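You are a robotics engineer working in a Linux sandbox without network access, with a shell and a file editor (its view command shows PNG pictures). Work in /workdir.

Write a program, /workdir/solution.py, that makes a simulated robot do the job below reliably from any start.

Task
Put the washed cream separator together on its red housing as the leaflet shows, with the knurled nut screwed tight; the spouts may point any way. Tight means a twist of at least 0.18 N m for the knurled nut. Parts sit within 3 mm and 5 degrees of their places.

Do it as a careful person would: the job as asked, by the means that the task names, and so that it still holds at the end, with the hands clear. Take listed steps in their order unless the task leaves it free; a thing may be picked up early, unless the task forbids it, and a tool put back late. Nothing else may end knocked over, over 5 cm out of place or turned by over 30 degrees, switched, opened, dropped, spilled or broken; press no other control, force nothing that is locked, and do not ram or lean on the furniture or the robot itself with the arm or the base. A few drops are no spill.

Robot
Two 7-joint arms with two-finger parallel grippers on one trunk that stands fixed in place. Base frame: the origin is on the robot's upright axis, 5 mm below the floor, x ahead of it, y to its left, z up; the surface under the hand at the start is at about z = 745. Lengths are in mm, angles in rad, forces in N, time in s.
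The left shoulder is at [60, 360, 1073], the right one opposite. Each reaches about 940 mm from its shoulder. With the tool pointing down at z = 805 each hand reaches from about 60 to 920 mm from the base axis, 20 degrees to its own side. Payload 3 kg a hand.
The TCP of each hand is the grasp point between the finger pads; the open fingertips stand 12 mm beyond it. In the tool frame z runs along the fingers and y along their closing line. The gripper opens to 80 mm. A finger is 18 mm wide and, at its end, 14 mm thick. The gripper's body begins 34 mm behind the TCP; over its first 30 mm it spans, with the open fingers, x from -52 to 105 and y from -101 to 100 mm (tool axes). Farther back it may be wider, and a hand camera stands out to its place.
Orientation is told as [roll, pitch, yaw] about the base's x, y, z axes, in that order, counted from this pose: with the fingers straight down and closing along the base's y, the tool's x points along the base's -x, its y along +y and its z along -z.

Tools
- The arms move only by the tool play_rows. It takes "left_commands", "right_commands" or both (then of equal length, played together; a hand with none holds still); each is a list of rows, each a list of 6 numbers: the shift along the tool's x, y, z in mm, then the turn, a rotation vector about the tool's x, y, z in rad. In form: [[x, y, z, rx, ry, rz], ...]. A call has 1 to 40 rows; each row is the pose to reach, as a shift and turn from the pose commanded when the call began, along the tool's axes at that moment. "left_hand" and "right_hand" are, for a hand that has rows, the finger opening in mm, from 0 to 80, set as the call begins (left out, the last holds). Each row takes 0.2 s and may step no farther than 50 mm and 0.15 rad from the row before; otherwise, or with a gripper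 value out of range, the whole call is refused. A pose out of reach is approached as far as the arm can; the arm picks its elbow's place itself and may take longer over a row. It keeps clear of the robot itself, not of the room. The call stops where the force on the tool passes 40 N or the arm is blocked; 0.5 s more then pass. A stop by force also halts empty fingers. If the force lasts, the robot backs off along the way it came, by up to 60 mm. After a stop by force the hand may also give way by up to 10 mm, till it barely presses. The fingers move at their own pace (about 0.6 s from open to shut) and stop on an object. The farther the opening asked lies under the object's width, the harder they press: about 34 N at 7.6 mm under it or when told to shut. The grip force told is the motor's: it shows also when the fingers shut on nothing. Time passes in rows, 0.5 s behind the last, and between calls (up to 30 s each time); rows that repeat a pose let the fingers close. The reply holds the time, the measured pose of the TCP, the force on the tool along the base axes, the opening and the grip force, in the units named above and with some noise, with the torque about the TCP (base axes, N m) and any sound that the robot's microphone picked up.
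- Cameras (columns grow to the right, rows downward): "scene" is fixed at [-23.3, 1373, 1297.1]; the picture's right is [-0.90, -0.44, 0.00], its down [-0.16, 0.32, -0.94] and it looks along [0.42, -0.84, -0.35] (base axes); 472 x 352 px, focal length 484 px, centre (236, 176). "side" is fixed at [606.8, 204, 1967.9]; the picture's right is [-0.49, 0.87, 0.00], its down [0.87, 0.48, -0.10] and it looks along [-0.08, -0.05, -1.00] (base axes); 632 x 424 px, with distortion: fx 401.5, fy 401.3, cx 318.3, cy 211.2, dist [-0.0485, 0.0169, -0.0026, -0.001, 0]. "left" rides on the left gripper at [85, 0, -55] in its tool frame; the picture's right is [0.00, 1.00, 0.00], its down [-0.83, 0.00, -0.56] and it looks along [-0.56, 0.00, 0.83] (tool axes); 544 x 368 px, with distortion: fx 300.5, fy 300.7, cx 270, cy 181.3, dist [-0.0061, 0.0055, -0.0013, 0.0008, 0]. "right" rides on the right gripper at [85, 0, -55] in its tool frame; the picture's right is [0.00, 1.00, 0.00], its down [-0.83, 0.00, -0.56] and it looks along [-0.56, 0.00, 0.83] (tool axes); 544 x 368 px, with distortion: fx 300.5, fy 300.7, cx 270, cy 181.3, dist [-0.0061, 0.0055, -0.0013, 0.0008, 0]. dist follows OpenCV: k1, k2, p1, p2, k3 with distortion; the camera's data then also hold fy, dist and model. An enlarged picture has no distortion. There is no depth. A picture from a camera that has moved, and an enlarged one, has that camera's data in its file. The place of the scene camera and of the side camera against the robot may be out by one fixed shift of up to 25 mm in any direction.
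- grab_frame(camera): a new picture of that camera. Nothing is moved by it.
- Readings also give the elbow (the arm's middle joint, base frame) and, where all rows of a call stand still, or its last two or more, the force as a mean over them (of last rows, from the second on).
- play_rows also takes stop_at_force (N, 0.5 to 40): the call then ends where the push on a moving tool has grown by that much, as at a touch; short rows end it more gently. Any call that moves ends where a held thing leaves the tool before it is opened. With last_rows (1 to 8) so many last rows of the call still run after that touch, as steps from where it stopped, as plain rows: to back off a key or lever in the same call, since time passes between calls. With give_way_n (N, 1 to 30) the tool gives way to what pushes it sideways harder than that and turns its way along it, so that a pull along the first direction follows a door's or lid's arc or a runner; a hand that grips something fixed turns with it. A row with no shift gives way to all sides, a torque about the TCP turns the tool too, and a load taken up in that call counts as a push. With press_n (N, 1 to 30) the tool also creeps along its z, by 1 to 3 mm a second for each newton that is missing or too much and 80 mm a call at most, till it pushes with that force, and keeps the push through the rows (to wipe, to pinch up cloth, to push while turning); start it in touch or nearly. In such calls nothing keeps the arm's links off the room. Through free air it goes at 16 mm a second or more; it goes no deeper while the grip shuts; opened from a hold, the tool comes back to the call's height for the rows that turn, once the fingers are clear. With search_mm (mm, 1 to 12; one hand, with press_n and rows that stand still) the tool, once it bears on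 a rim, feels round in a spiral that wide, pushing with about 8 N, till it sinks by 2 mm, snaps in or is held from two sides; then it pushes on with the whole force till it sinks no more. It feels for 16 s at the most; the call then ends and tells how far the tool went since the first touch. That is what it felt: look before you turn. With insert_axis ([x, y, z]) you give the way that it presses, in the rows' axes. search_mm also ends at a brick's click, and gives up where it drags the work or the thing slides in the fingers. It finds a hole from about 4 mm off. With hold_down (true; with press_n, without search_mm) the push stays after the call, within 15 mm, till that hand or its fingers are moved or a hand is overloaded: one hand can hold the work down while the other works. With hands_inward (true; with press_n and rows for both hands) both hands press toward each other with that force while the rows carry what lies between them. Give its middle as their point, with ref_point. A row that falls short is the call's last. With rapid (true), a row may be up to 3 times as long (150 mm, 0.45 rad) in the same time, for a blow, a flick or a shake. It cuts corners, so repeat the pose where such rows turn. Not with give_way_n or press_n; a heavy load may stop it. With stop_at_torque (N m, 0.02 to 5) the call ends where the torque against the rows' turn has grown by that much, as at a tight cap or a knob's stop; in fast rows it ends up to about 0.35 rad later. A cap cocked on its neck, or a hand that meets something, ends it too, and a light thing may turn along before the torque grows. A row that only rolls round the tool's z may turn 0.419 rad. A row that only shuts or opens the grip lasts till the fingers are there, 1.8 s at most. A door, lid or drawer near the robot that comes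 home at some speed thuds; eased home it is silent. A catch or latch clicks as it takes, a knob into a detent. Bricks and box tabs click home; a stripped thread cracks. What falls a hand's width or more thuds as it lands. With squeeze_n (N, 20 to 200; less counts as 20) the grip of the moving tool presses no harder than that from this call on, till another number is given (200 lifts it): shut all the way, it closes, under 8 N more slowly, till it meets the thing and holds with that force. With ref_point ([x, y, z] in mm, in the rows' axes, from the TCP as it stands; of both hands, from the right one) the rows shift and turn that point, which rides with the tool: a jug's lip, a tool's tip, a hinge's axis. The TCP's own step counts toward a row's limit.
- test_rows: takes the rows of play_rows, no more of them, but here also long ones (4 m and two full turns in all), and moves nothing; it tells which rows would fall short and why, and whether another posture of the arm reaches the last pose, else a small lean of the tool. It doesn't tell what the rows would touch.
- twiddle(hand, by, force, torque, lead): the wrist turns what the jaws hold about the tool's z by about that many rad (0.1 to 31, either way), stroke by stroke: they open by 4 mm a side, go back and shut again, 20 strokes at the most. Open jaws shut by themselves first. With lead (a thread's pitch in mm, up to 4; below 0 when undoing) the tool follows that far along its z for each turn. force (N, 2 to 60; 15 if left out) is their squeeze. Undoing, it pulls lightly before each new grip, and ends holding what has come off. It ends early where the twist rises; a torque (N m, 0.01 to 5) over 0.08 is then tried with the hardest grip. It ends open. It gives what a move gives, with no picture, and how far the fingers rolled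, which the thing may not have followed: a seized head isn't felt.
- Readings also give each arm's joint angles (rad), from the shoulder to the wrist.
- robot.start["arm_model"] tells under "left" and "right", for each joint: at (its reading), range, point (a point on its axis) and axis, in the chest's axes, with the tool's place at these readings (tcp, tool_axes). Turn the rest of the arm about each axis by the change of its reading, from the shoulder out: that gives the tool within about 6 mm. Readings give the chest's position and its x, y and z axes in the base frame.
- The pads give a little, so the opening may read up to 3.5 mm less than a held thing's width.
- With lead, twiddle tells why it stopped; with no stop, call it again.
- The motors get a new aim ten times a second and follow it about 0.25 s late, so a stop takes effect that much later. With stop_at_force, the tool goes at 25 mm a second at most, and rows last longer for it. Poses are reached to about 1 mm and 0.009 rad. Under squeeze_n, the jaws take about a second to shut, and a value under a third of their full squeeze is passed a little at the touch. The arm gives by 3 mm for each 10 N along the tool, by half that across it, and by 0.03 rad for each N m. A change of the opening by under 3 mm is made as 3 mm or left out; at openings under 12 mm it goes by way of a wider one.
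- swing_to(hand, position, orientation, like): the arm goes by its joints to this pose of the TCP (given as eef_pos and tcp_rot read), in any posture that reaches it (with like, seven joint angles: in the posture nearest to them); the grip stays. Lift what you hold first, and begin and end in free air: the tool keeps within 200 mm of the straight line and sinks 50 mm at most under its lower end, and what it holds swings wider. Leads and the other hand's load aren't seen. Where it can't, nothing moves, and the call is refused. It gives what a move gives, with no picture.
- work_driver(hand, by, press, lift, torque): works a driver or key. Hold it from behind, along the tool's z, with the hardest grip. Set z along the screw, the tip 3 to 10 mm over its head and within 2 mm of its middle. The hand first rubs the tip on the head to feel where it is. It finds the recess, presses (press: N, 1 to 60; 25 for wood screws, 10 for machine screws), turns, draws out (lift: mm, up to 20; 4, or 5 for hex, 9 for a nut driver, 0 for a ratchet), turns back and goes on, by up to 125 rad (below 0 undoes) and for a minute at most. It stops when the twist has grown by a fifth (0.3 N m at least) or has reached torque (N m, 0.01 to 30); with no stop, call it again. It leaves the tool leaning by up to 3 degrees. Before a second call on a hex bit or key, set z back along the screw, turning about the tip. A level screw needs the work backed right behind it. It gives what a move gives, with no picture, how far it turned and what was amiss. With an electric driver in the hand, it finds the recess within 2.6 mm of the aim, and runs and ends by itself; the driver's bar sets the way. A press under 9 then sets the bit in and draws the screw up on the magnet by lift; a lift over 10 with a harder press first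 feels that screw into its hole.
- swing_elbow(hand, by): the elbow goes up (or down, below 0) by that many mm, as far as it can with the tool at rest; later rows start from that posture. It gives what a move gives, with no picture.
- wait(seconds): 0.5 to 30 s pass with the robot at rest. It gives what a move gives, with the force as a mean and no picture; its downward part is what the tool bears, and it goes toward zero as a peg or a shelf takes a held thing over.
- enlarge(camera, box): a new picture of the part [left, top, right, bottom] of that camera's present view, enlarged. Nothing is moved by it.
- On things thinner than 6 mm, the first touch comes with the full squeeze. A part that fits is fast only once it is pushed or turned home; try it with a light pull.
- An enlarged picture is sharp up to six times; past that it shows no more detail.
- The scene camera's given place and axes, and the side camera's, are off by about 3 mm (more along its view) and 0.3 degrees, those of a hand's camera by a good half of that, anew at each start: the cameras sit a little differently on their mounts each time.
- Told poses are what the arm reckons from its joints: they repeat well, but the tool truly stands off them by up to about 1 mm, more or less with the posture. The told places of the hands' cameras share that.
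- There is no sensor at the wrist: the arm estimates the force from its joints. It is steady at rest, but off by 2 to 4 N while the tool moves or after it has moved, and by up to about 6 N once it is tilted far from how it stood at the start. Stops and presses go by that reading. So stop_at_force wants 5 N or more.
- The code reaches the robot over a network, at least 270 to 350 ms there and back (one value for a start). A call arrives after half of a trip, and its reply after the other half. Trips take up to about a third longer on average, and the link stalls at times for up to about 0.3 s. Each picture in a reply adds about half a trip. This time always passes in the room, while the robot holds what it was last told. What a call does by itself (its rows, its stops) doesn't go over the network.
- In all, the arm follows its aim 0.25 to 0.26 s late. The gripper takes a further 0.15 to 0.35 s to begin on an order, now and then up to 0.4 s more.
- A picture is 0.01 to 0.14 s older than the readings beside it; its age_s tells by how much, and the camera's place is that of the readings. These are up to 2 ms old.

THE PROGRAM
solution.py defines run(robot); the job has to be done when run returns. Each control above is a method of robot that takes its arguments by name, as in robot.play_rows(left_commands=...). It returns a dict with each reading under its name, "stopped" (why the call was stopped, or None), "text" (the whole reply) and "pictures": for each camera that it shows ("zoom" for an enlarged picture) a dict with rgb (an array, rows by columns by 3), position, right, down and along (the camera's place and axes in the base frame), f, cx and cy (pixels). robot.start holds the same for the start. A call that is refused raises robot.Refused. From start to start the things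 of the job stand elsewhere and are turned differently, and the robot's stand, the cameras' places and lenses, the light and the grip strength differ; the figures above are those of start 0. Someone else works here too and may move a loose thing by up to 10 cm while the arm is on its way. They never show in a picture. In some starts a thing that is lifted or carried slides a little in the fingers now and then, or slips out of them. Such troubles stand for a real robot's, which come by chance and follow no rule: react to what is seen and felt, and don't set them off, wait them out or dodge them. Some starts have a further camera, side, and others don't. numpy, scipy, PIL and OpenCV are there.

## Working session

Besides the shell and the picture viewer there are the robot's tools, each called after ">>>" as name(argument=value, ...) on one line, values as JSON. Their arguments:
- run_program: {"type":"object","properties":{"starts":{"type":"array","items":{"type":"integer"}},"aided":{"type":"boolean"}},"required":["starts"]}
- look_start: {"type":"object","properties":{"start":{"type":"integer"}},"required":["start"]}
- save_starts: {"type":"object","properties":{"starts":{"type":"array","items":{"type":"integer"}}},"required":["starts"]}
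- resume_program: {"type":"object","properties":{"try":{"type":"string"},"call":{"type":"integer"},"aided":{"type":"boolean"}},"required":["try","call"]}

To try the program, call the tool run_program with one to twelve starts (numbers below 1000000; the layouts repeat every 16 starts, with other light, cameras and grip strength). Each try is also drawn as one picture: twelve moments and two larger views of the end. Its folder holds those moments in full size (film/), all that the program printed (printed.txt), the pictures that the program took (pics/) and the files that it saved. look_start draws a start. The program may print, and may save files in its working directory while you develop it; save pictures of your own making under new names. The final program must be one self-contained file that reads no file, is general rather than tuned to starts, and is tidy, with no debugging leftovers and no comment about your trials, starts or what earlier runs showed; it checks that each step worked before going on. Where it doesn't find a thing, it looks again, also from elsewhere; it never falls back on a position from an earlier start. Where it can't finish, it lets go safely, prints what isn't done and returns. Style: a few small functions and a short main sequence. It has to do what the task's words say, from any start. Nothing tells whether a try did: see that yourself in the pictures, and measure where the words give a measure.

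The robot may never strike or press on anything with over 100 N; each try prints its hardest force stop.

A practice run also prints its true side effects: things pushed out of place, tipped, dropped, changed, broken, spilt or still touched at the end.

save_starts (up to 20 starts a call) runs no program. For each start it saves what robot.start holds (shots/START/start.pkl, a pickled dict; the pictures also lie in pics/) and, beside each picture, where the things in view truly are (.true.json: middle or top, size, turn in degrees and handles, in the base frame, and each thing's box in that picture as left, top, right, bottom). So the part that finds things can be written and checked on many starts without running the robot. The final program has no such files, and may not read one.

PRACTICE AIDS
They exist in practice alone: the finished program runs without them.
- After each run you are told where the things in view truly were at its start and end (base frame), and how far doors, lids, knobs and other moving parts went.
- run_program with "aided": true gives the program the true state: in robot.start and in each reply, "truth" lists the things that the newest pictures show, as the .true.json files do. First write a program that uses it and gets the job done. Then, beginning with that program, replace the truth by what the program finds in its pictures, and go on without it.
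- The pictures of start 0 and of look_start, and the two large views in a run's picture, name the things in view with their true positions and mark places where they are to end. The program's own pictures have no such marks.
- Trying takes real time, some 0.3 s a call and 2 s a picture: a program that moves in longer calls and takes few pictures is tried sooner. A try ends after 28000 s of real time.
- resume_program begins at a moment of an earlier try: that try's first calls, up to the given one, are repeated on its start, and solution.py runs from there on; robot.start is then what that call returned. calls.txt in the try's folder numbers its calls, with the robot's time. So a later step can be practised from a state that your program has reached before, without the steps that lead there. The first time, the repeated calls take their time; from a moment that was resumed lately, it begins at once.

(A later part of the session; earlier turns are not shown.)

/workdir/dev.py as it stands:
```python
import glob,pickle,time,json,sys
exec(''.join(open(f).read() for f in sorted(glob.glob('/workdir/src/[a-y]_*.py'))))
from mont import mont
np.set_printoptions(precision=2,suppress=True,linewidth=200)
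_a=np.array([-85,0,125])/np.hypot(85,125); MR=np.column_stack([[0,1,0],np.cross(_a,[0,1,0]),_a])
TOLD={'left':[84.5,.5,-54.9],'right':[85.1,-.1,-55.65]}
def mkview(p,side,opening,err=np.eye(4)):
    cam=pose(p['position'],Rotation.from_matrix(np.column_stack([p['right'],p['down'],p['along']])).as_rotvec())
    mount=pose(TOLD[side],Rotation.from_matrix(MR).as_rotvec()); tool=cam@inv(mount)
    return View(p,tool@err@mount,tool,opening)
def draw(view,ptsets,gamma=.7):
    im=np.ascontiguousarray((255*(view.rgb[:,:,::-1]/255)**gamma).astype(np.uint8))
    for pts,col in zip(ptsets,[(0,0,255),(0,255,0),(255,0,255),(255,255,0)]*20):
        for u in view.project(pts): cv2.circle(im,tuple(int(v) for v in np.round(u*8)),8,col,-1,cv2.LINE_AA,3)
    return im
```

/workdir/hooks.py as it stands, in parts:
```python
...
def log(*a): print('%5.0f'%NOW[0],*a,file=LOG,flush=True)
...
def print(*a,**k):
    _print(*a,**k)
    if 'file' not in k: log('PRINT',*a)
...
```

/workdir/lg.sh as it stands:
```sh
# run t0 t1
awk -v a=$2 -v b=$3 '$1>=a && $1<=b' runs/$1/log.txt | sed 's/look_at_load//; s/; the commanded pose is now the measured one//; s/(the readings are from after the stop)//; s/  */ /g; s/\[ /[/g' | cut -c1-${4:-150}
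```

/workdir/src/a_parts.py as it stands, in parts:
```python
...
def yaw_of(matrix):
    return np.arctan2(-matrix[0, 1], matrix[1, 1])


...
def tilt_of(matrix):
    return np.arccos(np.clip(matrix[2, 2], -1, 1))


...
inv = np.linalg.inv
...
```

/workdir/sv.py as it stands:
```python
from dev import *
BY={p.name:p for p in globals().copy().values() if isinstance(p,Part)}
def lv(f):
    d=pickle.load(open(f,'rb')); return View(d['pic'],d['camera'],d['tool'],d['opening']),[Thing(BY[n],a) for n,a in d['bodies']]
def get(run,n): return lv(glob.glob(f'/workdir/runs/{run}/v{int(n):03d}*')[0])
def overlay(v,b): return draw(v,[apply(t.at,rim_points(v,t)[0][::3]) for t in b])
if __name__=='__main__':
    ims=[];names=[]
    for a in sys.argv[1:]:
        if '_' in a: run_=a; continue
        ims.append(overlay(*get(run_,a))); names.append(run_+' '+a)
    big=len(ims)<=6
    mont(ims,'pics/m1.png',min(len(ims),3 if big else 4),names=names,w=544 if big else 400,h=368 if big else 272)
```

>>> run_program(starts=[31,32,33,34,35,36,37,38,39,42,43,44])

```text
start 31: the program ran to its end; ended at 952 s after 541 calls; force stops 0; side effects: none; picture: runs/024_start31/film.png
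truly, at the start (base frame, mm): bowl base middle [570.0, 72.0, 774.0], turned 137.0 degrees; rubber ring middle [875.0, 244.0, 745.0], turned -94.0 degrees; cone disc middle [607.0, -68.0, 740.0], turned 139.0 degrees; cone disc middle [588.0, -183.0, 740.0], turned -74.0 degrees; cone disc middle [670.0, -309.0, 740.0], turned -72.0 degrees; cone disc middle [645.0, -443.0, 740.0], turned -167.0 degrees; necked disc middle [687.0, -156.0, 747.0], turned -123.0 degrees; bowl hood middle [541.0, 356.0, 762.0], turned 123.0 degrees; skim milk spout middle [875.0, -191.0, 749.0], turned -84.0 degrees; cream spout middle [783.0, -309.0, 753.0], turned 96.0 degrees; float chamber middle [707.0, 177.0, 752.0], turned 128.0 degrees; float middle [533.0, 470.0, 745.0], turned 8.0 degrees; milk tank middle [774.0, 456.0, 790.0], turned -128.0 degrees; knurled nut middle [781.0, -176.0, 737.0], turned -84.0 degrees
truly, at the end (base frame, mm): bowl base middle [769.0, 38.0, 867.0], turned -65.0 degrees; rubber ring middle [769.0, 38.0, 832.0], turned 59.0 degrees; cone disc middle [769.0, 38.0, 842.0], turned -54.0 degrees; cone disc middle [769.0, 38.0, 848.0], turned 113.0 degrees; cone disc middle [769.0, 38.0, 854.0], turned 143.0 degrees; cone disc middle [769.0, 38.0, 860.0], turned 21.0 degrees; necked disc middle [769.0, 38.0, 873.0], turned 42.0 degrees; bowl hood middle [770.0, 37.0, 865.0], turned -111.0 degrees; skim milk spout middle [805.0, 10.0, 857.0], turned -39.0 degrees; cream spout middle [733.0, 16.0, 891.0], turned -150.0 degrees; float chamber middle [771.0, 38.0, 928.0], turned 120.0 degrees; float middle [769.0, 38.0, 931.0], turned -33.0 degrees; milk tank middle [770.0, 38.0, 1002.0], turned -174.0 degrees; knurled nut middle [769.0, 38.0, 903.0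], turned 30.0 degrees
cone disc: the cone disc is no longer where it was
cream spout: stopped in row 7 (right hand): the held thing left the tool; the commanded pose is now the measured one
The separator is put together.

start 32: the program ran to its end; ended at 906 s after 502 calls; force stops 0; side effects: none; picture: runs/024_start32/film.png
truly, at the start (base frame, mm): bowl base middle [355.0, 213.0, 788.0], turned -92.0 degrees; rubber ring middle [713.0, 275.0, 759.0], turned -90.0 degrees; cone disc middle [417.0, 93.0, 754.0], turned 5.0 degrees; cone disc middle [545.0, -368.0, 754.0], turned 120.0 degrees; cone disc middle [365.0, -117.0, 754.0], turned -76.0 degrees; cone disc middle [359.0, -216.0, 754.0], turned -20.0 degrees; necked disc middle [374.0, -8.0, 761.0], turned 154.0 degrees; bowl hood middle [348.0, 665.0, 776.0], turned 97.0 degrees; skim milk spout middle [646.0, -44.0, 763.0], turned -87.0 degrees; cream spout middle [540.0, -139.0, 767.0], turned 94.0 degrees; float chamber middle [441.0, 362.0, 766.0], turned -64.0 degrees; float middle [455.0, 516.0, 759.0], turned 28.0 degrees; milk tank middle [715.0, 556.0, 804.0], turned 108.0 degrees; knurled nut middle [544.0, 51.0, 751.0], turned -90.0 degrees; leaflet middle [856.0, -161.0, 877.0], turned -96.0 degrees
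truly, at the end (base frame, mm): bowl base middle [552.0, 190.0, 881.0], turned 68.0 degrees; rubber ring middle [551.0, 190.0, 846.0], turned 69.0 degrees; cone disc middle [552.0, 190.0, 856.0], turned 147.0 degrees; cone disc middle [552.0, 190.0, 874.0], turned -37.0 degrees; cone disc middle [552.0, 191.0, 862.0], turned 89.0 degrees; cone disc middle [552.0, 190.0, 868.0], turned 156.0 degrees; necked disc middle [552.0, 190.0, 887.0], turned -56.0 degrees; bowl hood middle [552.0, 191.0, 879.0], turned -179.0 degrees; skim milk spout middle [566.0, 149.0, 871.0], turned -70.0 degrees; cream spout middle [508.0, 190.0, 905.0], turned 179.0 degrees; float chamber middle [552.0, 189.0, 942.0], turned -97.0 degrees; float middle [551.0, 189.0, 945.0], turned -12.0 degrees; milk tank middle [552.0, 189.0, 1016.0], turned 72.0 degrees; knurled nut middle [552.0, 190.0, 916.0], turned -34.0 degrees
The separator is put together.

start 33: the program ran to its end; ended at 950 s after 518 calls; force stops 0; side effects: none; picture: runs/024_start33/film.png
truly, at the start (base frame, mm): bowl base middle [305.0, 0.0, 786.0], turned -92.0 degrees; rubber ring middle [689.0, 98.0, 757.0], turned -109.0 degrees; cone disc middle [400.0, -112.0, 753.0], turned 55.0 degrees; cone disc middle [288.0, -156.0, 753.0], turned -45.0 degrees; cone disc middle [335.0, -322.0, 753.0], turned -84.0 degrees; cone disc middle [342.0, -448.0, 753.0], turned -12.0 degrees; necked disc middle [574.0, -74.0, 760.0], turned 95.0 degrees; bowl hood middle [292.0, 378.0, 775.0], turned 102.0 degrees; skim milk spout middle [539.0, -226.0, 762.0], turned -92.0 degrees; cream spout middle [512.0, -446.0, 766.0], turned 149.0 degrees; float chamber middle [292.0, 175.0, 765.0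], turned 29.0 degrees; float middle [301.0, 478.0, 758.0], turned -28.0 degrees; milk tank middle [501.0, 400.0, 802.0], turned -95.0 degrees; knurled nut middle [363.0, -221.0, 749.0], turned -106.0 degrees; ring rest middle [689.0, 98.0, 749.0], turned -19.0 degrees; leaflet middle [769.0, -288.0, 876.0], turned -94.0 degrees
truly, at the end (base frame, mm): bowl base middle [469.0, 15.0, 879.0], turned 117.0 degrees; rubber ring middle [469.0, 15.0, 844.0], turned 71.0 degrees; cone disc middle [469.0, 15.0, 855.0], turned -101.0 degrees; cone disc middle [470.0, 16.0, 861.0], turned 179.0 degrees; cone disc middle [470.0, 16.0, 867.0], turned 140.0 degrees; necked disc middle [470.0, 16.0, 886.0], turned -125.0 degrees; bowl hood middle [470.0, 15.0, 878.0], turned -104.0 degrees; skim milk spout middle [484.0, -26.0, 870.0], turned -70.0 degrees; cream spout middle [426.0, 9.0, 904.0], turned -170.0 degrees; float chamber middle [469.0, 16.0, 941.0], turned 57.0 degrees; float middle [469.0, 13.0, 944.0], turned -73.0 degrees; milk tank middle [469.0, 15.0, 1014.0], turned -153.0 degrees; knurled nut middle [469.0, 15.0, 915.0], turned 89.0 degrees
bowl base: the bowl base is no longer where it was
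float: the left hand fell short
float: stopped in row 7 (left hand): the held thing left the tool; the commanded pose is now the measured one
The separator is put together.

start 34: the program ran to its end; ended at 1206 s after 674 calls; force stops 0; side effects: none; picture: runs/024_start34/film.png
truly, at the start (base frame, mm): bowl base middle [503.0, 69.0, 785.0], turned -79.0 degrees; rubber ring middle [869.0, 189.0, 756.0], turned -71.0 degrees; cone disc middle [541.0, -50.0, 752.0], turned 166.0 degrees; cone disc middle [588.0, -463.0, 752.0], turned -43.0 degrees; cone disc middle [502.0, -234.0, 752.0], turned 172.0 degrees; cone disc middle [555.0, -322.0, 752.0], turned -77.0 degrees; necked disc middle [620.0, -160.0, 759.0], turned -143.0 degrees; bowl hood middle [476.0, 429.0, 774.0], turned -35.0 degrees; skim milk spout middle [795.0, -111.0, 761.0], turned -63.0 degrees; cream spout middle [735.0, -373.0, 765.0], turned -102.0 degrees; float chamber middle [596.0, 266.0, 764.0], turned -111.0 degrees; float middle [433.0, 189.0, 757.0], turned -23.0 degrees; milk tank middle [809.0, 481.0, 801.0], turned -82.0 degrees; knurled nut middle [656.0, -33.0, 748.0], turned 35.0 degrees; ring rest middle [869.0, 189.0, 748.0], turned 19.0 degrees
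truly, at the end (base frame, mm): bowl base middle [676.0, 95.0, 878.0], turned -175.0 degrees; rubber ring middle [676.0, 95.0, 843.0], turned 126.0 degrees; cone disc middle [676.0, 95.0, 854.0], turned 73.0 degrees; cone disc middle [677.0, 95.0, 872.0], turned -101.0 degrees; cone disc middle [677.0, 95.0, 860.0], turned 87.0 degrees; cone disc middle [677.0, 95.0, 866.0], turned -151.0 degrees; necked disc middle [677.0, 95.0, 885.0], turned 128.0 degrees; bowl hood middle [677.0, 95.0, 877.0], turned -177.0 degrees; skim milk spout middle [712.0, 71.0, 869.0], turned -34.0 degrees; cream spout middle [650.0, 60.0, 903.0], turned -126.0 degrees; float chamber middle [676.0, 95.0, 940.0], turned -139.0 degrees; float middle [674.0, 95.0, 943.0], turned -22.0 degrees; milk tank middle [676.0, 95.0, 1013.0], turned -115.0 degrees; knurled nut middle [676.0, 95.0, 914.0], turned -86.0 degrees
bowl hood: the bowl hood is no longer where it was
cream spout: it does not show on its seat
cream spout: it does not show on its seat
cream spout: the cream spout does not go down on its seat
The separator is put together.

start 35: the program ran to its end; ended at 828 s after 467 calls; force stops 0; side effects: none; picture: runs/024_start35/film.png
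truly, at the start (base frame, mm): bowl base middle [567.0, -136.0, 774.0], turned 31.0 degrees; rubber ring middle [828.0, -7.0, 746.0], turned -67.0 degrees; cone disc middle [582.0, -300.0, 741.0], turned -2.0 degrees; cone disc middle [477.0, -238.0, 741.0], turned 27.0 degrees; cone disc middle [495.0, -459.0, 741.0], turned -164.0 degrees; cone disc middle [484.0, -623.0, 741.0], turned -79.0 degrees; necked disc middle [682.0, -293.0, 748.0], turned -164.0 degrees; bowl hood middle [605.0, 297.0, 763.0], turned -81.0 degrees; skim milk spout middle [788.0, -402.0, 750.0], turned -96.0 degrees; cream spout middle [668.0, -458.0, 754.0], turned 86.0 degrees; float chamber middle [565.0, 29.0, 753.0], turned -176.0 degrees; float middle [633.0, 174.0, 746.0], turned -76.0 degrees; milk tank middle [869.0, 254.0, 790.0], turned -64.0 degrees; knurled nut middle [564.0, -554.0, 737.0], turned 160.0 degrees
truly, at the end (base frame, mm): bowl base middle [716.0, -115.0, 867.0], turned -62.0 degrees; rubber ring middle [717.0, -115.0, 833.0], turned 180.0 degrees; cone disc middle [716.0, -114.0, 843.0], turned -78.0 degrees; cone disc middle [716.0, -114.0, 849.0], turned -57.0 degrees; cone disc middle [716.0, -115.0, 855.0], turned 144.0 degrees; cone disc middle [716.0, -115.0, 861.0], turned -114.0 degrees; necked disc middle [716.0, -114.0, 874.0], turned 106.0 degrees; bowl hood middle [716.0, -114.0, 866.0], turned 164.0 degrees; skim milk spout middle [717.0, -158.0, 858.0], turned -90.0 degrees; cream spout middle [740.0, -76.0, 892.0], turned 59.0 degrees; float chamber middle [717.0, -114.0, 929.0], turned -164.0 degrees; float middle [716.0, -114.0, 932.0], turned -98.0 degrees; milk tank middle [716.0, -114.0, 1002.0], turned -76.0 degrees; knurled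 nut middle [716.0, -115.0, 903.0], turned 94.0 degrees
The separator is put together.

start 36: the program ran to its end; ended at 865 s after 515 calls; force stops 2, the hardest at 55 N; side effects: none; picture: runs/024_start36/film.png
truly, at the start (base frame, mm): bowl base middle [306.0, 76.0, 793.0], turned -177.0 degrees; rubber ring middle [604.0, 181.0, 764.0], turned -86.0 degrees; cone disc middle [430.0, -114.0, 759.0], turned 138.0 degrees; cone disc middle [332.0, -140.0, 759.0], turned 21.0 degrees; cone disc middle [375.0, -241.0, 759.0], turned -114.0 degrees; cone disc middle [316.0, -384.0, 759.0], turned 146.0 degrees; necked disc middle [435.0, 160.0, 766.0], turned -99.0 degrees; bowl hood middle [477.0, 539.0, 781.0], turned -139.0 degrees; skim milk spout middle [651.0, -149.0, 768.0], turned 1.0 degrees; cream spout middle [544.0, -447.0, 772.0], turned -98.0 degrees; float chamber middle [455.0, 269.0, 771.0], turned -101.0 degrees; float middle [345.0, 365.0, 764.0], turned -91.0 degrees; milk tank middle [714.0, 408.0, 809.0], turned -32.0 degrees; knurled nut middle [419.0, 96.0, 756.0], turned -180.0 degrees; ring rest middle [604.0, 181.0, 756.0], turned 4.0 degrees
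truly, at the end (base frame, mm): bowl base middle [532.0, 25.0, 886.0], turned -12.0 degrees; rubber ring middle [532.0, 25.0, 851.0], turned 6.0 degrees; cone disc middle [533.0, 25.0, 861.0], turned -61.0 degrees; cone disc middle [532.0, 24.0, 867.0], turned 175.0 degrees; cone disc middle [532.0, 24.0, 873.0], turned 55.0 degrees; cone disc middle [532.0, 25.0, 879.0], turned -16.0 degrees; necked disc middle [532.0, 25.0, 892.0], turned 95.0 degrees; bowl hood middle [532.0, 25.0, 884.0], turned -47.0 degrees; skim milk spout middle [569.0, 49.0, 876.0], turned 34.0 degrees; cream spout middle [550.0, -15.0, 910.0], turned -67.0 degrees; float chamber middle [533.0, 25.0, 947.0], turned -138.0 degrees; float middle [533.0, 24.0, 950.0], turned -128.0 degrees; milk tank middle [533.0, 25.0, 1021.0], turned -73.0 degrees; knurled nut middle [532.0, 25.0, 921.0], turned -17.0 degrees
float: stopped in row 3 (left hand): the force on the tool passed its limit at 55 N (the readings are from after the stop); the commanded pose is now the measured one
The separator is put together.

start 37: the program ran to its end; ended at 848 s after 487 calls; force stops 0; side effects: none; picture: runs/024_start37/film.png
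truly, at the start (base frame, mm): bowl base middle [400.0, -1.0, 783.0], turned 157.0 degrees; rubber ring middle [691.0, 128.0, 754.0], turned -52.0 degrees; cone disc middle [532.0, 152.0, 749.0], turned -26.0 degrees; cone disc middle [365.0, -203.0, 749.0], turned 107.0 degrees; cone disc middle [492.0, -322.0, 749.0], turned -138.0 degrees; cone disc middle [386.0, -341.0, 749.0], turned -132.0 degrees; necked disc middle [518.0, -210.0, 756.0], turned -57.0 degrees; bowl hood middle [371.0, 475.0, 771.0], turned 180.0 degrees; skim milk spout middle [641.0, -246.0, 758.0], turned -91.0 degrees; cream spout middle [643.0, -461.0, 762.0], turned 19.0 degrees; float chamber middle [417.0, 129.0, 761.0], turned -83.0 degrees; float middle [360.0, 267.0, 754.0], turned 13.0 degrees; milk tank middle [551.0, 398.0, 799.0], turned -173.0 degrees; knurled nut middle [447.0, -555.0, 746.0], turned -109.0 degrees; ring rest middle [691.0, 128.0, 746.0], turned 38.0 degrees
truly, at the end (base frame, mm): bowl base middle [571.0, -20.0, 876.0], turned 25.0 degrees; rubber ring middle [571.0, -20.0, 841.0], turned 130.0 degrees; cone disc middle [571.0, -20.0, 851.0], turned -155.0 degrees; cone disc middle [572.0, -19.0, 857.0], turned 6.0 degrees; cone disc middle [572.0, -20.0, 863.0], turned 132.0 degrees; cone disc middle [572.0, -20.0, 869.0], turned 139.0 degrees; necked disc middle [572.0, -20.0, 882.0], turned -149.0 degrees; bowl hood middle [571.0, -19.0, 874.0], turned 22.0 degrees; skim milk spout middle [573.0, -64.0, 866.0], turned -88.0 degrees; cream spout middle [599.0, 14.0, 900.0], turned 50.0 degrees; float chamber middle [571.0, -20.0, 937.0], turned -103.0 degrees; float middle [571.0, -20.0, 940.0], turned -6.0 degrees; milk tank middle [571.0,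 -20.0, 1011.0], turned 133.0 degrees; knurled nut middle [571.0, -20.0, 911.0], turned 180.0 degrees
cone disc: the cone disc is no longer where it was
The separator is put together.

start 38: the program ran to its end; ended at 914 s after 517 calls; force stops 0; side effects: none; picture: runs/024_start38/film.png
truly, at the start (base frame, mm): bowl base middle [575.0, 12.0, 790.0], turned 81.0 degrees; rubber ring middle [868.0, 59.0, 762.0], turned -67.0 degrees; cone disc middle [617.0, -95.0, 757.0], turned 137.0 degrees; cone disc middle [552.0, -232.0, 757.0], turned -81.0 degrees; cone disc middle [596.0, -350.0, 757.0], turned -102.0 degrees; cone disc middle [707.0, -525.0, 757.0], turned -76.0 degrees; necked disc middle [639.0, -210.0, 764.0], turned -94.0 degrees; bowl hood middle [632.0, 374.0, 779.0], turned 103.0 degrees; skim milk spout middle [848.0, -266.0, 766.0], turned -92.0 degrees; cream spout middle [732.0, -359.0, 770.0], turned 91.0 degrees; float chamber middle [575.0, 161.0, 769.0], turned -98.0 degrees; float middle [694.0, 196.0, 762.0], turned 168.0 degrees; milk tank middle [882.0, 389.0, 806.0], turned -74.0 degrees; knurled nut middle [746.0, -206.0, 753.0], turned -97.0 degrees
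truly, at the end (base frame, mm): bowl base middle [751.0, -13.0, 883.0], turned -28.0 degrees; rubber ring middle [751.0, -13.0, 849.0], turned -91.0 degrees; cone disc middle [751.0, -13.0, 859.0], turned 39.0 degrees; cone disc middle [752.0, -12.0, 865.0], turned -168.0 degrees; cone disc middle [752.0, -12.0, 871.0], turned -176.0 degrees; cone disc middle [752.0, -13.0, 877.0], turned 168.0 degrees; necked disc middle [751.0, -12.0, 890.0], turned 177.0 degrees; bowl hood middle [751.0, -12.0, 882.0], turned -27.0 degrees; skim milk spout middle [788.0, -36.0, 874.0], turned -33.0 degrees; cream spout middle [708.0, -23.0, 908.0], turned -168.0 degrees; float chamber middle [751.0, -14.0, 945.0], turned -77.0 degrees; float middle [751.0, -13.0, 948.0], turned 154.0 degrees; milk tank middle [751.0, -13.0, 1018.0], turned -118.0 degrees; knurled nut middle [751.0, -13.0, 919.0], turned 145.0 degrees
The separator is put together.

start 39: the program ran to its end; ended at 818 s after 468 calls; force stops 0; side effects: none; picture: runs/024_start39/film.png
truly, at the start (base frame, mm): bowl base middle [531.0, -69.0, 780.0], turned -127.0 degrees; rubber ring middle [855.0, 23.0, 751.0], turned -124.0 degrees; cone disc middle [543.0, -175.0, 746.0], turned -82.0 degrees; cone disc middle [629.0, -246.0, 746.0], turned -61.0 degrees; cone disc middle [678.0, -351.0, 746.0], turned 164.0 degrees; cone disc middle [478.0, -429.0, 746.0], turned -9.0 degrees; necked disc middle [508.0, 37.0, 753.0], turned 177.0 degrees; bowl hood middle [546.0, 364.0, 768.0], turned -78.0 degrees; skim milk spout middle [830.0, -253.0, 755.0], turned -93.0 degrees; cream spout middle [727.0, -527.0, 759.0], turned -67.0 degrees; float chamber middle [649.0, 136.0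, 758.0], turned -88.0 degrees; float middle [527.0, 263.0, 751.0], turned 89.0 degrees; milk tank middle [820.0, 368.0, 796.0], turned 42.0 degrees; knurled nut middle [720.0, -237.0, 743.0], turned -26.0 degrees
truly, at the end (base frame, mm): bowl base middle [711.0, -57.0, 873.0], turned 135.0 degrees; rubber ring middle [711.0, -57.0, 838.0], turned 120.0 degrees; cone disc middle [711.0, -57.0, 854.0], turned -167.0 degrees; cone disc middle [711.0, -57.0, 848.0], turned -138.0 degrees; cone disc middle [711.0, -57.0, 860.0], turned 141.0 degrees; necked disc middle [711.0, -57.0, 879.0], turned 71.0 degrees; bowl hood middle [711.0, -57.0, 871.0], turned 157.0 degrees; skim milk spout middle [746.0, -83.0, 863.0], turned -37.0 degrees; cream spout middle [741.0, -87.0, 897.0], turned -45.0 degrees; float chamber middle [710.0, -57.0, 934.0], turned -86.0 degrees; float middle [710.0, -57.0, 937.0], turned 69.0 degrees; milk tank middle [709.0, -57.0, 1008.0], turned 20.0 degrees; knurled nut middle [711.0, -57.0, 909.0], turned -149.0 degrees
The separator is put together.

start 42: the program ran to its end; ended at 956 s after 535 calls; force stops 0; side effects: none; picture: runs/024_start42/film.png
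truly, at the start (base frame, mm): bowl base middle [534.0, -18.0, 791.0], turned 111.0 degrees; rubber ring middle [824.0, 100.0, 762.0], turned -63.0 degrees; cone disc middle [697.0, 110.0, 758.0], turned -58.0 degrees; cone disc middle [551.0, -159.0, 758.0], turned 119.0 degrees; cone disc middle [531.0, -349.0, 758.0], turned -66.0 degrees; cone disc middle [553.0, -528.0, 758.0], turned 109.0 degrees; necked disc middle [641.0, -272.0, 765.0], turned 140.0 degrees; bowl hood middle [652.0, 439.0, 780.0], turned -103.0 degrees; skim milk spout middle [789.0, -266.0, 767.0], turned -81.0 degrees; cream spout middle [757.0, -546.0, 771.0], turned -112.0 degrees; float chamber middle [563.0, 110.0, 770.0], turned -91.0 degrees; float middle [621.0, 253.0, 763.0], turned -163.0 degrees; milk tank middle [894.0, 345.0, 807.0], turned -168.0 degrees; knurled nut middle [641.0, -156.0, 754.0], turned -164.0 degrees
truly, at the end (base frame, mm): bowl base middle [715.0, -59.0, 884.0], turned 3.0 degrees; rubber ring middle [715.0, -59.0, 849.0], turned 159.0 degrees; cone disc middle [715.0, -59.0, 860.0], turned -154.0 degrees; cone disc middle [715.0, -59.0, 866.0], turned 23.0 degrees; cone disc middle [715.0, -59.0, 872.0], turned -141.0 degrees; cone disc middle [715.0, -59.0, 878.0], turned 55.0 degrees; necked disc middle [715.0, -59.0, 891.0], turned 58.0 degrees; bowl hood middle [715.0, -59.0, 883.0], turned 118.0 degrees; skim milk spout middle [750.0, -85.0, 875.0], turned -37.0 degrees; cream spout middle [715.0, -103.0, 909.0], turned -90.0 degrees; float chamber middle [715.0, -59.0, 946.0], turned -83.0 degrees; float middle [715.0, -60.0, 949.0], turned 176.0 degrees; milk tank middle [715.0, -60.0, 1019.0], turned 145.0 degrees; knurled nut middle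 [715.0, -59.0, 920.0], turned 89.0 degrees
The separator is put together.

start 43: the program ran to its end; ended at 1348 s after 769 calls; force stops 0; side effects: none; picture: runs/024_start43/film.png
truly, at the start (base frame, mm): bowl base middle [558.0, 50.0, 784.0], turned -82.0 degrees; rubber ring middle [848.0, 176.0, 755.0], turned -115.0 degrees; cone disc middle [585.0, -102.0, 750.0], turned -119.0 degrees; cone disc middle [590.0, -188.0, 750.0], turned -81.0 degrees; cone disc middle [607.0, -281.0, 750.0], turned 92.0 degrees; cone disc middle [639.0, -441.0, 750.0], turned -100.0 degrees; necked disc middle [687.0, -112.0, 757.0], turned -138.0 degrees; bowl hood middle [589.0, 475.0, 772.0], turned -44.0 degrees; skim milk spout middle [843.0, -171.0, 759.0], turned -92.0 degrees; cream spout middle [813.0, -426.0, 763.0], turned 166.0 degrees; float chamber middle [670.0, 230.0, 762.0], turned -41.0 degrees; float middle [531.0, 224.0, 755.0], turned -145.0 degrees; milk tank middle [815.0, 500.0, 800.0], turned 155.0 degrees; knurled nut middle [715.0, -229.0, 747.0], turned -133.0 degrees; ring rest middle [848.0, 176.0, 747.0], turned -25.0 degrees
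truly, at the end (base frame, mm): bowl base middle [754.0, 38.0, 877.0], turned 40.0 degrees; rubber ring middle [755.0, 38.0, 842.0], turned -24.0 degrees; cone disc middle [755.0, 38.0, 852.0], turned 15.0 degrees; cone disc middle [755.0, 38.0, 858.0], turned 57.0 degrees; cone disc middle [754.0, 39.0, 864.0], turned -128.0 degrees; cone disc middle [754.0, 39.0, 870.0], turned 51.0 degrees; necked disc middle [754.0, 38.0, 883.0], turned -10.0 degrees; bowl hood middle [754.0, 38.0, 875.0], turned 35.0 degrees; skim milk spout middle [773.0, 2.0, 867.0], turned -61.0 degrees; cream spout middle [711.0, 39.0, 910.0], turned 179.0 degrees; float chamber middle [757.0, 36.0, 942.0], turned -46.0 degrees; float middle [755.0, 37.0, 945.0], turned -145.0 degrees; milk tank middle [815.0, 500.0, 800.0], turned 155.0 degrees; knurled nut middle [754.0, 38.0, 912.0], turned 20.0 degrees
cream spout: it does not show on its seat
float: the float does not show in the fingers
float: the float does not go down on its seat
float: the float does not go down on its seat
float: it does not show on its seat
Stopped: the float could not be put in its place. Not done: float, milk tank

start 44: the program ran to its end; ended at 916 s after 513 calls; force stops 0; side effects: none; picture: runs/024_start44/film.png
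truly, at the start (base frame, mm): bowl base middle [604.0, -1.0, 783.0], turned -164.0 degrees; rubber ring middle [819.0, 109.0, 754.0], turned -107.0 degrees; cone disc middle [556.0, -173.0, 750.0], turned 96.0 degrees; cone disc middle [593.0, -286.0, 750.0], turned 95.0 degrees; cone disc middle [586.0, -478.0, 750.0], turned -61.0 degrees; cone disc middle [609.0, -362.0, 750.0], turned -84.0 degrees; necked disc middle [703.0, -223.0, 757.0], turned 7.0 degrees; bowl hood middle [518.0, 404.0, 772.0], turned 81.0 degrees; skim milk spout middle [876.0, -137.0, 759.0], turned 100.0 degrees; cream spout middle [761.0, -410.0, 763.0], turned 103.0 degrees; float chamber middle [559.0, 128.0, 762.0], turned 6.0 degrees; float middle [550.0, 301.0, 755.0], turned 151.0 degrees; milk tank middle [773.0, 365.0, 799.0], turned -77.0 degrees; knurled nut middle [885.0, -324.0, 746.0], turned 85.0 degrees; ring rest middle [819.0, 109.0, 746.0], turned -17.0 degrees
truly, at the end (base frame, mm): bowl base middle [747.0, -14.0, 876.0], turned 89.0 degrees; rubber ring middle [747.0, -14.0, 841.0], turned 156.0 degrees; cone disc middle [747.0, -14.0, 852.0], turned 1.0 degrees; cone disc middle [748.0, -14.0, 858.0], turned 42.0 degrees; cone disc middle [748.0, -14.0, 870.0], turned -121.0 degrees; cone disc middle [748.0, -14.0, 864.0], turned -157.0 degrees; necked disc middle [748.0, -14.0, 883.0], turned -81.0 degrees; bowl hood middle [748.0, -14.0, 875.0], turned -52.0 degrees; skim milk spout middle [771.0, 23.0, 867.0], turned 56.0 degrees; cream spout middle [704.0, -24.0, 901.0], turned -166.0 degrees; float chamber middle [747.0, -13.0, 938.0], turned 17.0 degrees; float middle [747.0, -12.0, 941.0], turned 130.0 degrees; milk tank middle [747.0, -13.0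, 1011.0], turned -94.0 degrees; knurled nut middle [747.0, -14.0, 912.0], turned -20.0 degrees
The separator is put together.
```

```bash
cd /workdir && for r in 024_start43 024_start34; do echo == $r; grep -m1 "measure_stack housing" runs/$r/log.txt| cut -c1-80; t=$(grep -m1 "PRINT cream" runs/$r/log.txt | awk '{print $1}'); sh lg.sh $r $((t-24)) $((t+2)) 130; done; grep "check_seat.*\(cream\|chamber\)" runs/024_start43/log.txt | sed 's/  */ /g' | cut -c1-130
```

```text
== 024_start43
   56   v18 follow_rim<measure_stack housing [754.6  38.5 740.6] tilt 0.0 d [0.4
 748 v90 <line_up cream spout [753.8 38.7 938.8] tilt 0.3 d [0. -0. 0.] q 0.90 op 3.1
 748 v90 follow_rim<line_up skim milk spout [755.1 38.3 849. ] tilt 0.0 d [0.3 0.3 0.7] q 0.93 op 3.1
 755 feel left 0.0 [0.4 -0.6 0.2] [1. 0.3 -0.1]
 755 v91 <line_up cream spout [755.4 37.7 889. ] tilt 0.1 d [0. 0. 0.1] q 0.97 op 3.1
 755 v91 follow_rim<line_up skim milk spout [755. 38.2 849. ] tilt 0.0 d [-0.1 -0.1 0. ] q 0.96 op 3.1
 760 feel left 0.2 [0.2 -0.2 0.1] [2.2 0.9 0.1]
 760 v92 <enter_rim cream spout [754.8 38.8 883.2] tilt 0.1 d [-0. -0. 0.1] q 0.94 op 3.1
 760 ENTER cream spout True 0.3
 762 feel left -0.4 [0. -0.5 -0.3] [2.2 -0.3 1.5]
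 762 v93 <lower_on_seat cream spout [754.4 38.4 880.2] tilt 0.1 d [0.1 -0. 0.1] q 0.92 op 3.1
 767 v94 check_seat<bring cream spout [759.9 38.7 883.2] tilt 6.7 d [4.8 0.4 4.3] q 0.97 op 14.3
 767 v94 check_seat<bring cream spout [760. 38.7 883.2] tilt 6.8 d [4.9 0.5 -1.8] q 0.97 op 14.3
 767 SEAT cream spout False cpu 55
 767 PRINT cream spout: it does not show on its seat
== 024_start34
   71   v23 follow_rim<measure_stack housing [676.   94.9 742.1] tilt 0.0 d [1. 
 743 feel left 0.3 [0.1 0. 0.2] [0.4 -1.1 -0.3]
 743 v94 <line_up cream spout [675.7 95. 890.4] tilt 0.2 d [-0.2 -0.1 0.2] q 0.94 op 3.6
 743 v94 follow_rim<line_up skim milk spout [676.7 94.9 850.2] tilt 0.0 d [0. 0. 0.] q 0.96 op 3.6
 751 feel left -0.2 [0. -0.3 0.2] [-1.1 -1.1 -0.3]
 751 v95 <enter_rim cream spout [676.1 94.7 884. ] tilt 0.3 d [0. 0.1 -0.1] q 0.95 op 3.6
 751 ENTER cream spout True 0.6
 754 feel left -0.1 [0.7 0.1 0.1] [-0.1 -1.3 -0.6]
 754 v96 <lower_on_seat cream spout [677. 95. 881.3] tilt 0.3 d [-0. -0. 0.1] q 0.95 op 3.6
 759 v97 check_seat<bring cream spout [681.8 97.5 888.3] tilt 7.5 d [5.1 2.6 8.1] q 0.96 op 13.7
 759 v97 check_seat<bring cream spout [681.9 97.5 888.2] tilt 7.7 d [5.2 2.5 2. ] q 0.97 op 13.7
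 759 SEAT cream spout False cpu 58
 759 PRINT cream spout: it does not show on its seat
 767 v94 check_seat<bring cream spout [759.9 38.7 883.2] tilt 6.7 d [4.8 0.4 4.3] q 0.97 op 14.3
 767 v94 check_seat<bring cream spout [760. 38.7 883.2] tilt 6.8 d [ 4.9 0.5 -1.8] q 0.97 op 14.3
 778 v98 check_seat<look_again cream spout [760.4 38.9 883. ] tilt 6.9 d [5.2 0.6 4.1] q 0.94 op 80.1
 778 v98 check_seat<look_again cream spout [760.6 38.8 883. ] tilt 7.0 d [ 5.4 0.5 -1.9] q 0.95 op 80.1
 827 v105 check_seat<bring cream spout [753.4 37.5 878.1] tilt 0.2 d [-1. -0.4 -0. ] q 0.94 op 13.6
 870 v112 check_seat<bring float chamber [754.3 37.3 916.2] tilt 0.1 d [ 0.6 -0.2 0.1] q 0.86 op 14.3
```

```bash
cd /workdir && sed -i 's/def overlay(v,b): return draw(v,\(.*\))$/def overlay(v,b): return draw(v,\1,0.85)/' sv.py; sh lg.sh 024_start43 870 925 130 | head -16; python sv.py 024_start43 93 94 112 115 024_start34 96 97
```

```text
 870 v112 check_seat<bring float chamber [754.3 37.3 916.2] tilt 0.1 d [0.6 -0.2 0.1] q 0.86 op 14.3
 870 SEAT float chamber True cpu 64
 870 PLAN float [531.7 222.4] ('left', 'cost 0.63', 'rolls 0.00 0.00', 'lean 0.10')
 875 v113 approach<take float [531.2 224.2 740.3] tilt 0.0 d [-0.5 1.7 1.1] q 0.95 op 21.3
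 883 feel left 0.6 [-0.1 -0.2 0.4] [-0.4 1. 1.5]
 890 v114 <take float [530.7 224.2 761.9] tilt 0.7 d [-0.2 -0.2 0. ] q 0.98 op 12.9
 896 v115 <line_up float [754.6 37. 979. ] tilt 0.6 d [0.3 -0.1 -0.2] q 0.93 op 12.9
 896 v115 follow_rim<line_up float chamber [761.4 34.4 920.5] tilt 0.0 d [7.1 -2.9 4.5] q 0.50 op 12.9
 902 feel left 20.9 [0.4 -0.1 20.6] touch [0.3 -0.2 0.9]
 902 v116 <lower_on_seat float [753.1 38.5 948.5] tilt 1.1 d [-1.5 0.7 0.2] q 0.56 op 12.9
 902 v116 <lower_on_seat float [750.8 39.5 949. ] tilt 9.0 d [-3.8 1.7 0.7] q 0.97 op 12.9
 905 v117 <line_up float [750.2 39.2 979.5] tilt 9.0 d [-0. 0.1 -0. ] q 0.96 op 12.9
 905 v117 follow_rim<line_up float chamber [759.3 35.7 920.9] tilt 0.0 d [4.9 -1.5 4.9] q 0.51 op 12.9
 915 feel left 5.5 [-0.1 -0.5 5.6] touch [0. 0.6 0.2]
 915 v118 <lower_on_seat float [754.2 37.7 932.8] tilt 0.3 d [0.1 -0.1 0. ] q 0.48 op 12.9
 915 v118 <lower_on_seat float [754. 37.7 932.8] tilt 0.4 d [-0.1 -0. 0.1] q 0.47 op 12.9
```

View /workdir/pics/m1.png

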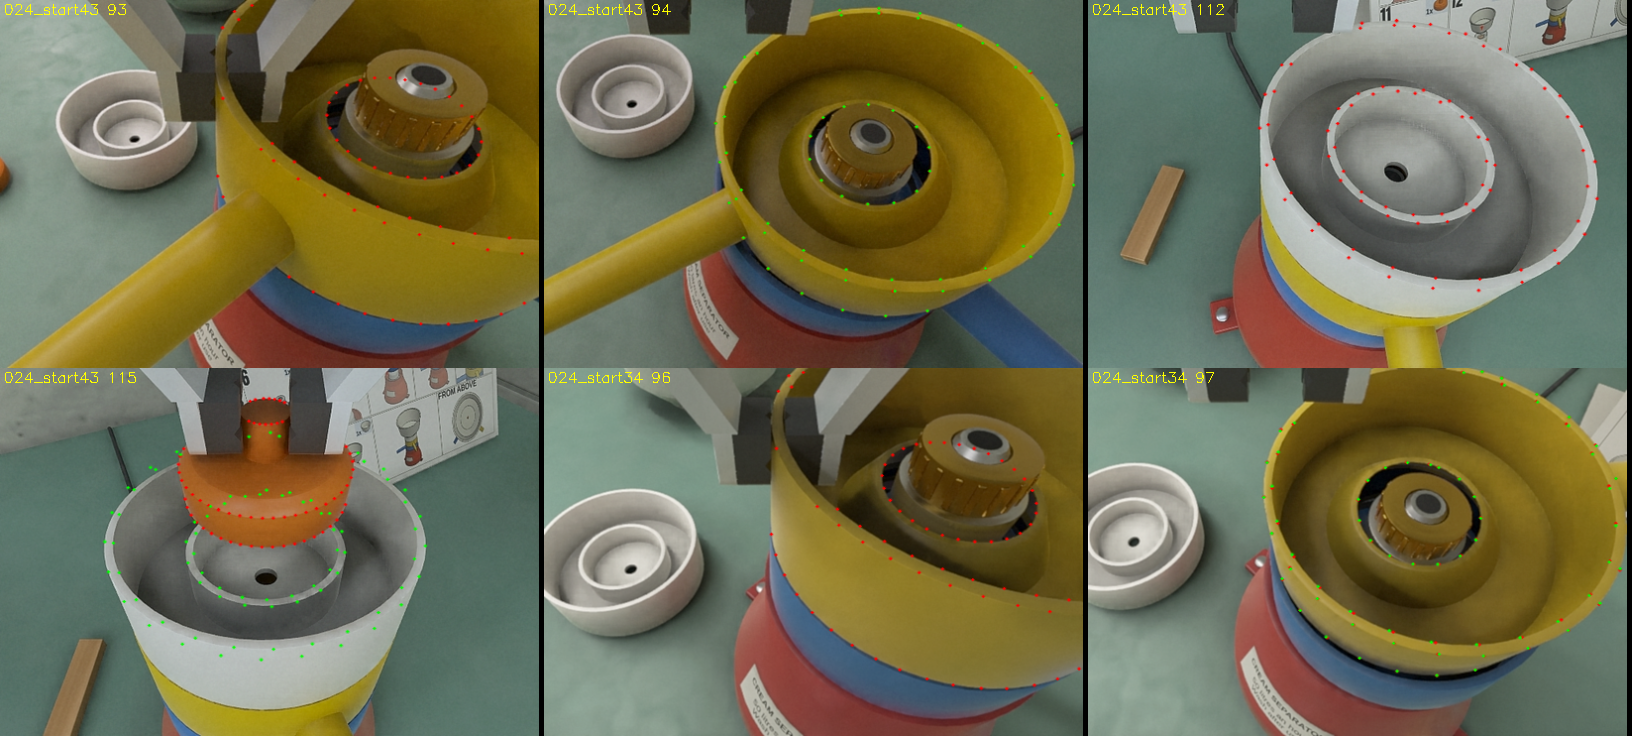

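```bash
cd /workdir && cat > t8.py <<'EOF'
from sv import *
for f in sorted(glob.glob('runs/02[0-4]_start*/log.txt')):
    r=f.split('/')[1]; sk=None
    for l in open(f):
        if ' v' not in l[:10]: 
            if 'TROUBLE' in l and sk is not None and 'limit' in l: print('   ',r,l[:100].strip())
            continue
        n=l.split()[1][1:]
        if 'follow_rim<line_up skim' in l: sk=get(r,n)[1][-1].at
        if 'lower_on_seat cream' in l: v,b=get(r,n); c=b[-1].at; tool=v.tool
        if 'check_seat<bring cream' in l and c is not None:
            e=get(r,n)[1][-1].at
            print(r,'held rel',(c-sk)[:3,3]-(0,0,30),'yaws %4d %4d'%(np.degrees(yaw_of(sk)),np.degrees(yaw_of(c))),'lean %.2f'%(np.pi-tilt_of(tool)),'grip-pipe %4d'%np.degrees(np.arctan2(*(inv(c)@tool)[1::-1,3])),'after',((e-sk)[:3,3]-(0,0,30)).round(1),'TILT' if tilt_of(e)>.05 else ''); c=None
EOF
python t8.py | sed 's/  */ /g'; grep -c . runs/024_start43/calls.txt; awk '$2>=866 && $2<=900' runs/024_start43/calls.txt | tr '\n' ';'
```

```text
020_start10 held rel [-0. -0.33 0.12] yaws -39 -91 lean 0.00 grip-pipe -153 after [-0.1 -0.3 0.1] 
020_start12 held rel [-0.07 0.78 0.38] yaws -18 -165 lean 0.01 grip-pipe -49 after [-0.4 0.5 0.1] 
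020_start13 held rel [-0.06 -0.24 0.54] yaws -67 174 lean 0.01 grip-pipe 146 after [-0.2 -0.6 0.5] 
020_start14 held rel [-0.11 0.22 -0.6 ] yaws -46 -147 lean 0.00 grip-pipe 108 after [-0.2 0.3 -0.1] 
020_start15 held rel [ 0.21 -0.09 0.16] yaws -42 25 lean 0.01 grip-pipe -158 after [ 0.2 -0. 0.1] 
020_start3 held rel [ 0.31 -0.5 -0.02] yaws -90 62 lean 0.01 grip-pipe 34 after [ 0.5 -0.4 -0.1] 
020_start5 held rel [ 0.34 -0.34 0.96] yaws -86 51 lean 0.01 grip-pipe 72 after [-0.2 -0.7 0.9] 
020_start8 held rel [-0.13 0.31 1.79] yaws -55 65 lean 0.01 grip-pipe -176 after [-0.4 0.1 1.8] 
020_start9 held rel [0.74 0.33 0.29] yaws -10 43 lean 0.01 grip-pipe 47 after [ 0.2 0.9 -0.3] 
021_start10 held rel [0.91 0.75 0.11] yaws -39 -72 lean 0.00 grip-pipe -157 after [ 0.6 0.7 -0.1] 
021_start16 held rel [-0.38 0.37 0.17] yaws -20 179 lean 0.00 grip-pipe 153 after [-0.4 0.3 -0. ] 
021_start17 held rel [-0.3 0.5 0.28] yaws -71 -170 lean 0.00 grip-pipe -56 after [-0.3 0.3 0.5] 
021_start18 held rel [ 0.54 -0.01 0.91] yaws -35 -68 lean 0.00 grip-pipe -151 after [-0. 0.1 0.6] 
021_start4 held rel [-0.06 -0.14 0.11] yaws 35 -69 lean 0.01 grip-pipe -160 after [-0.3 -0.4 0.1] 
 021_start7 678 TROUBLE right stopped in row 7 (right hand): the force on the tool passed its limit at 51 N (t
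021_start7 held rel [0.48 0.47 0.34] yaws -22 14 lean 0.00 grip-pipe -79 after [0.5 0.2 0.3] 
021_start8 held rel [0.11 0.45 1.52] yaws 0 65 lean 0.01 grip-pipe -177 after [0. 0.2 1.5] 
022_start19 held rel [-0.01 -1.2 0.35] yaws -90 62 lean 0.02 grip-pipe 33 after [-0.3 -0.8 -0.1] 
022_start20 held rel [-0.11 0.09 0.73] yaws 32 -69 lean 0.01 grip-pipe -161 after [-0.3 0.4 0.3] 
022_start21 held rel [ 0.09 -0. 0.4 ] yaws -86 51 lean 0.01 grip-pipe 72 after [-0.5 -0.1 0.1] 
022_start22 held rel [-0.07 -0.19 0.5 ] yaws -8 -166 lean 0.01 grip-pipe -33 after [-0.2 -0.6 0.3] 
022_start23 held rel [-0.35 -0.25 0.03] yaws -45 5 lean 0.00 grip-pipe 109 after [-0.8 -0.4 0.1] 
022_start24 held rel [ 0.15 0.15 -0.27] yaws -78 64 lean 0.01 grip-pipe -176 after [ 0.3 0.2 -0.4] 
022_start25 held rel [0.3 0.39 0.4 ] yaws -10 44 lean 0.00 grip-pipe 46 after [-0.1 0.5 0.2] 
022_start26 held rel [0.08 0.07 0.48] yaws -39 2 lean 0.01 grip-pipe 111 after [-0.3 0.4 -0.2] 
022_start27 held rel [ 0.14 -0.99 0.54] yaws -51 -158 lean 0.00 grip-pipe -39 after [ 0.2 -0.9 0.6] 
022_start28 held rel [-0.29 0.51 0.8 ] yaws -16 -164 lean 0.00 grip-pipe -49 after [-0.1 0.3 0.4] 
 022_start28 867 TROUBLE left stopped in row 12 (left hand): the force on the tool passed its limit at 49 N (th
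022_start29 held rel [-0.07 0.3 0.31] yaws -81 174 lean 0.01 grip-pipe 146 after [ 0. -0.1 0.3] 
022_start30 held rel [ 0.28 -0.11 0.3 ] yaws -46 -147 lean 0.00 grip-pipe 108 after [ 0.1 -0.1 -0.1] 
024_start31 held rel [ 0.61 -0.01 1.34] yaws -39 -149 lean 0.01 grip-pipe -34 after [ 0.6 0.1 -0.5] 
024_start32 held rel [-0.21 0.06 1.83] yaws -68 179 lean 0.00 grip-pipe 153 after [-0.3 0.6 0. ] 
024_start33 held rel [ 0.24 -0.3 0.4 ] yaws -68 -170 lean 0.01 grip-pipe -56 after [ 0.2 -0.2 0.3] 
024_start34 held rel [0.28 0.13 1.13] yaws -35 -68 lean 0.01 grip-pipe -151 after [5.2 2.5 8. ] TILT
024_start34 held rel [-0.53 -1.93 3.34] yaws -35 -65 lean 0.01 grip-pipe 132 after [-1.8 6.6 6.3] TILT
024_start34 held rel [ 1.84 -0.31 1.62] yaws -35 -132 lean 0.01 grip-pipe 170 after [ 0.7 0.3 -0.9] 
024_start35 held rel [ 0.75 -0.26 1.2 ] yaws -90 62 lean 0.01 grip-pipe 33 after [ 0.4 -0.2 0. ] 
024_start36 held rel [-0.15 0.21 0.71] yaws 35 -69 lean 0.01 grip-pipe -161 after [0.6 0.4 0.5] 
 024_start36 760 TROUBLE left stopped in row 1 (left hand): the force on the tool passed its limit at 42 N (the
 024_start36 762 TROUBLE left stopped in row 3 (left hand): the force on the tool passed its limit at 55 N (the
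024_start37 held rel [-0.4 0.31 1.82] yaws -88 51 lean 0.00 grip-pipe 72 after [-0.3 0.3 -0.2] 
024_start38 held rel [-0.25 0.69 1.41] yaws -33 -166 lean 0.00 grip-pipe -34 after [-0.5 0.5 0. ] 
024_start39 held rel [-0.13 1.38 0.42] yaws -36 -46 lean 0.00 grip-pipe 161 after [-0.3 1.3 -0. ] 
024_start42 held rel [ 0.56 -0.13 0.81] yaws -36 -91 lean 0.01 grip-pipe -153 after [0.1 0.3 0.6] 
024_start43 held rel [-0.6 0.18 1.25] yaws -48 -158 lean 0.00 grip-pipe -38 after [5. 0.5 4.2] TILT
024_start43 held rel [ 0.16 -0.09 0.91] yaws -48 -14 lean 0.00 grip-pipe 94 after [-1. -0.4 -0. ] 
024_start44 held rel [0.66 0.65 0.79] yaws 55 -165 lean 0.00 grip-pipe -49 after [0.3 0.4 0.1] 
769
512 868.0 s play_rows;513 870.2 s play_rows;514 870.6 s enlarge;515 875.0 s play_rows;516 875.3 s enlarge;517 877.1 s play_rows;518 878.4 s play_rows;519 879.6 s play_rows;520 880.8 s play_rows;521 883.0 s play_rows;522 884.2 s play_rows;523 885.4 s play_rows;524 886.6 s play_rows;525 888.4 s play_rows;526 890.4 s play_rows;527 890.8 s enlarge;528 896.5 s play_rows;529 896.8 s enlarge;530 898.7 s play_rows;
```

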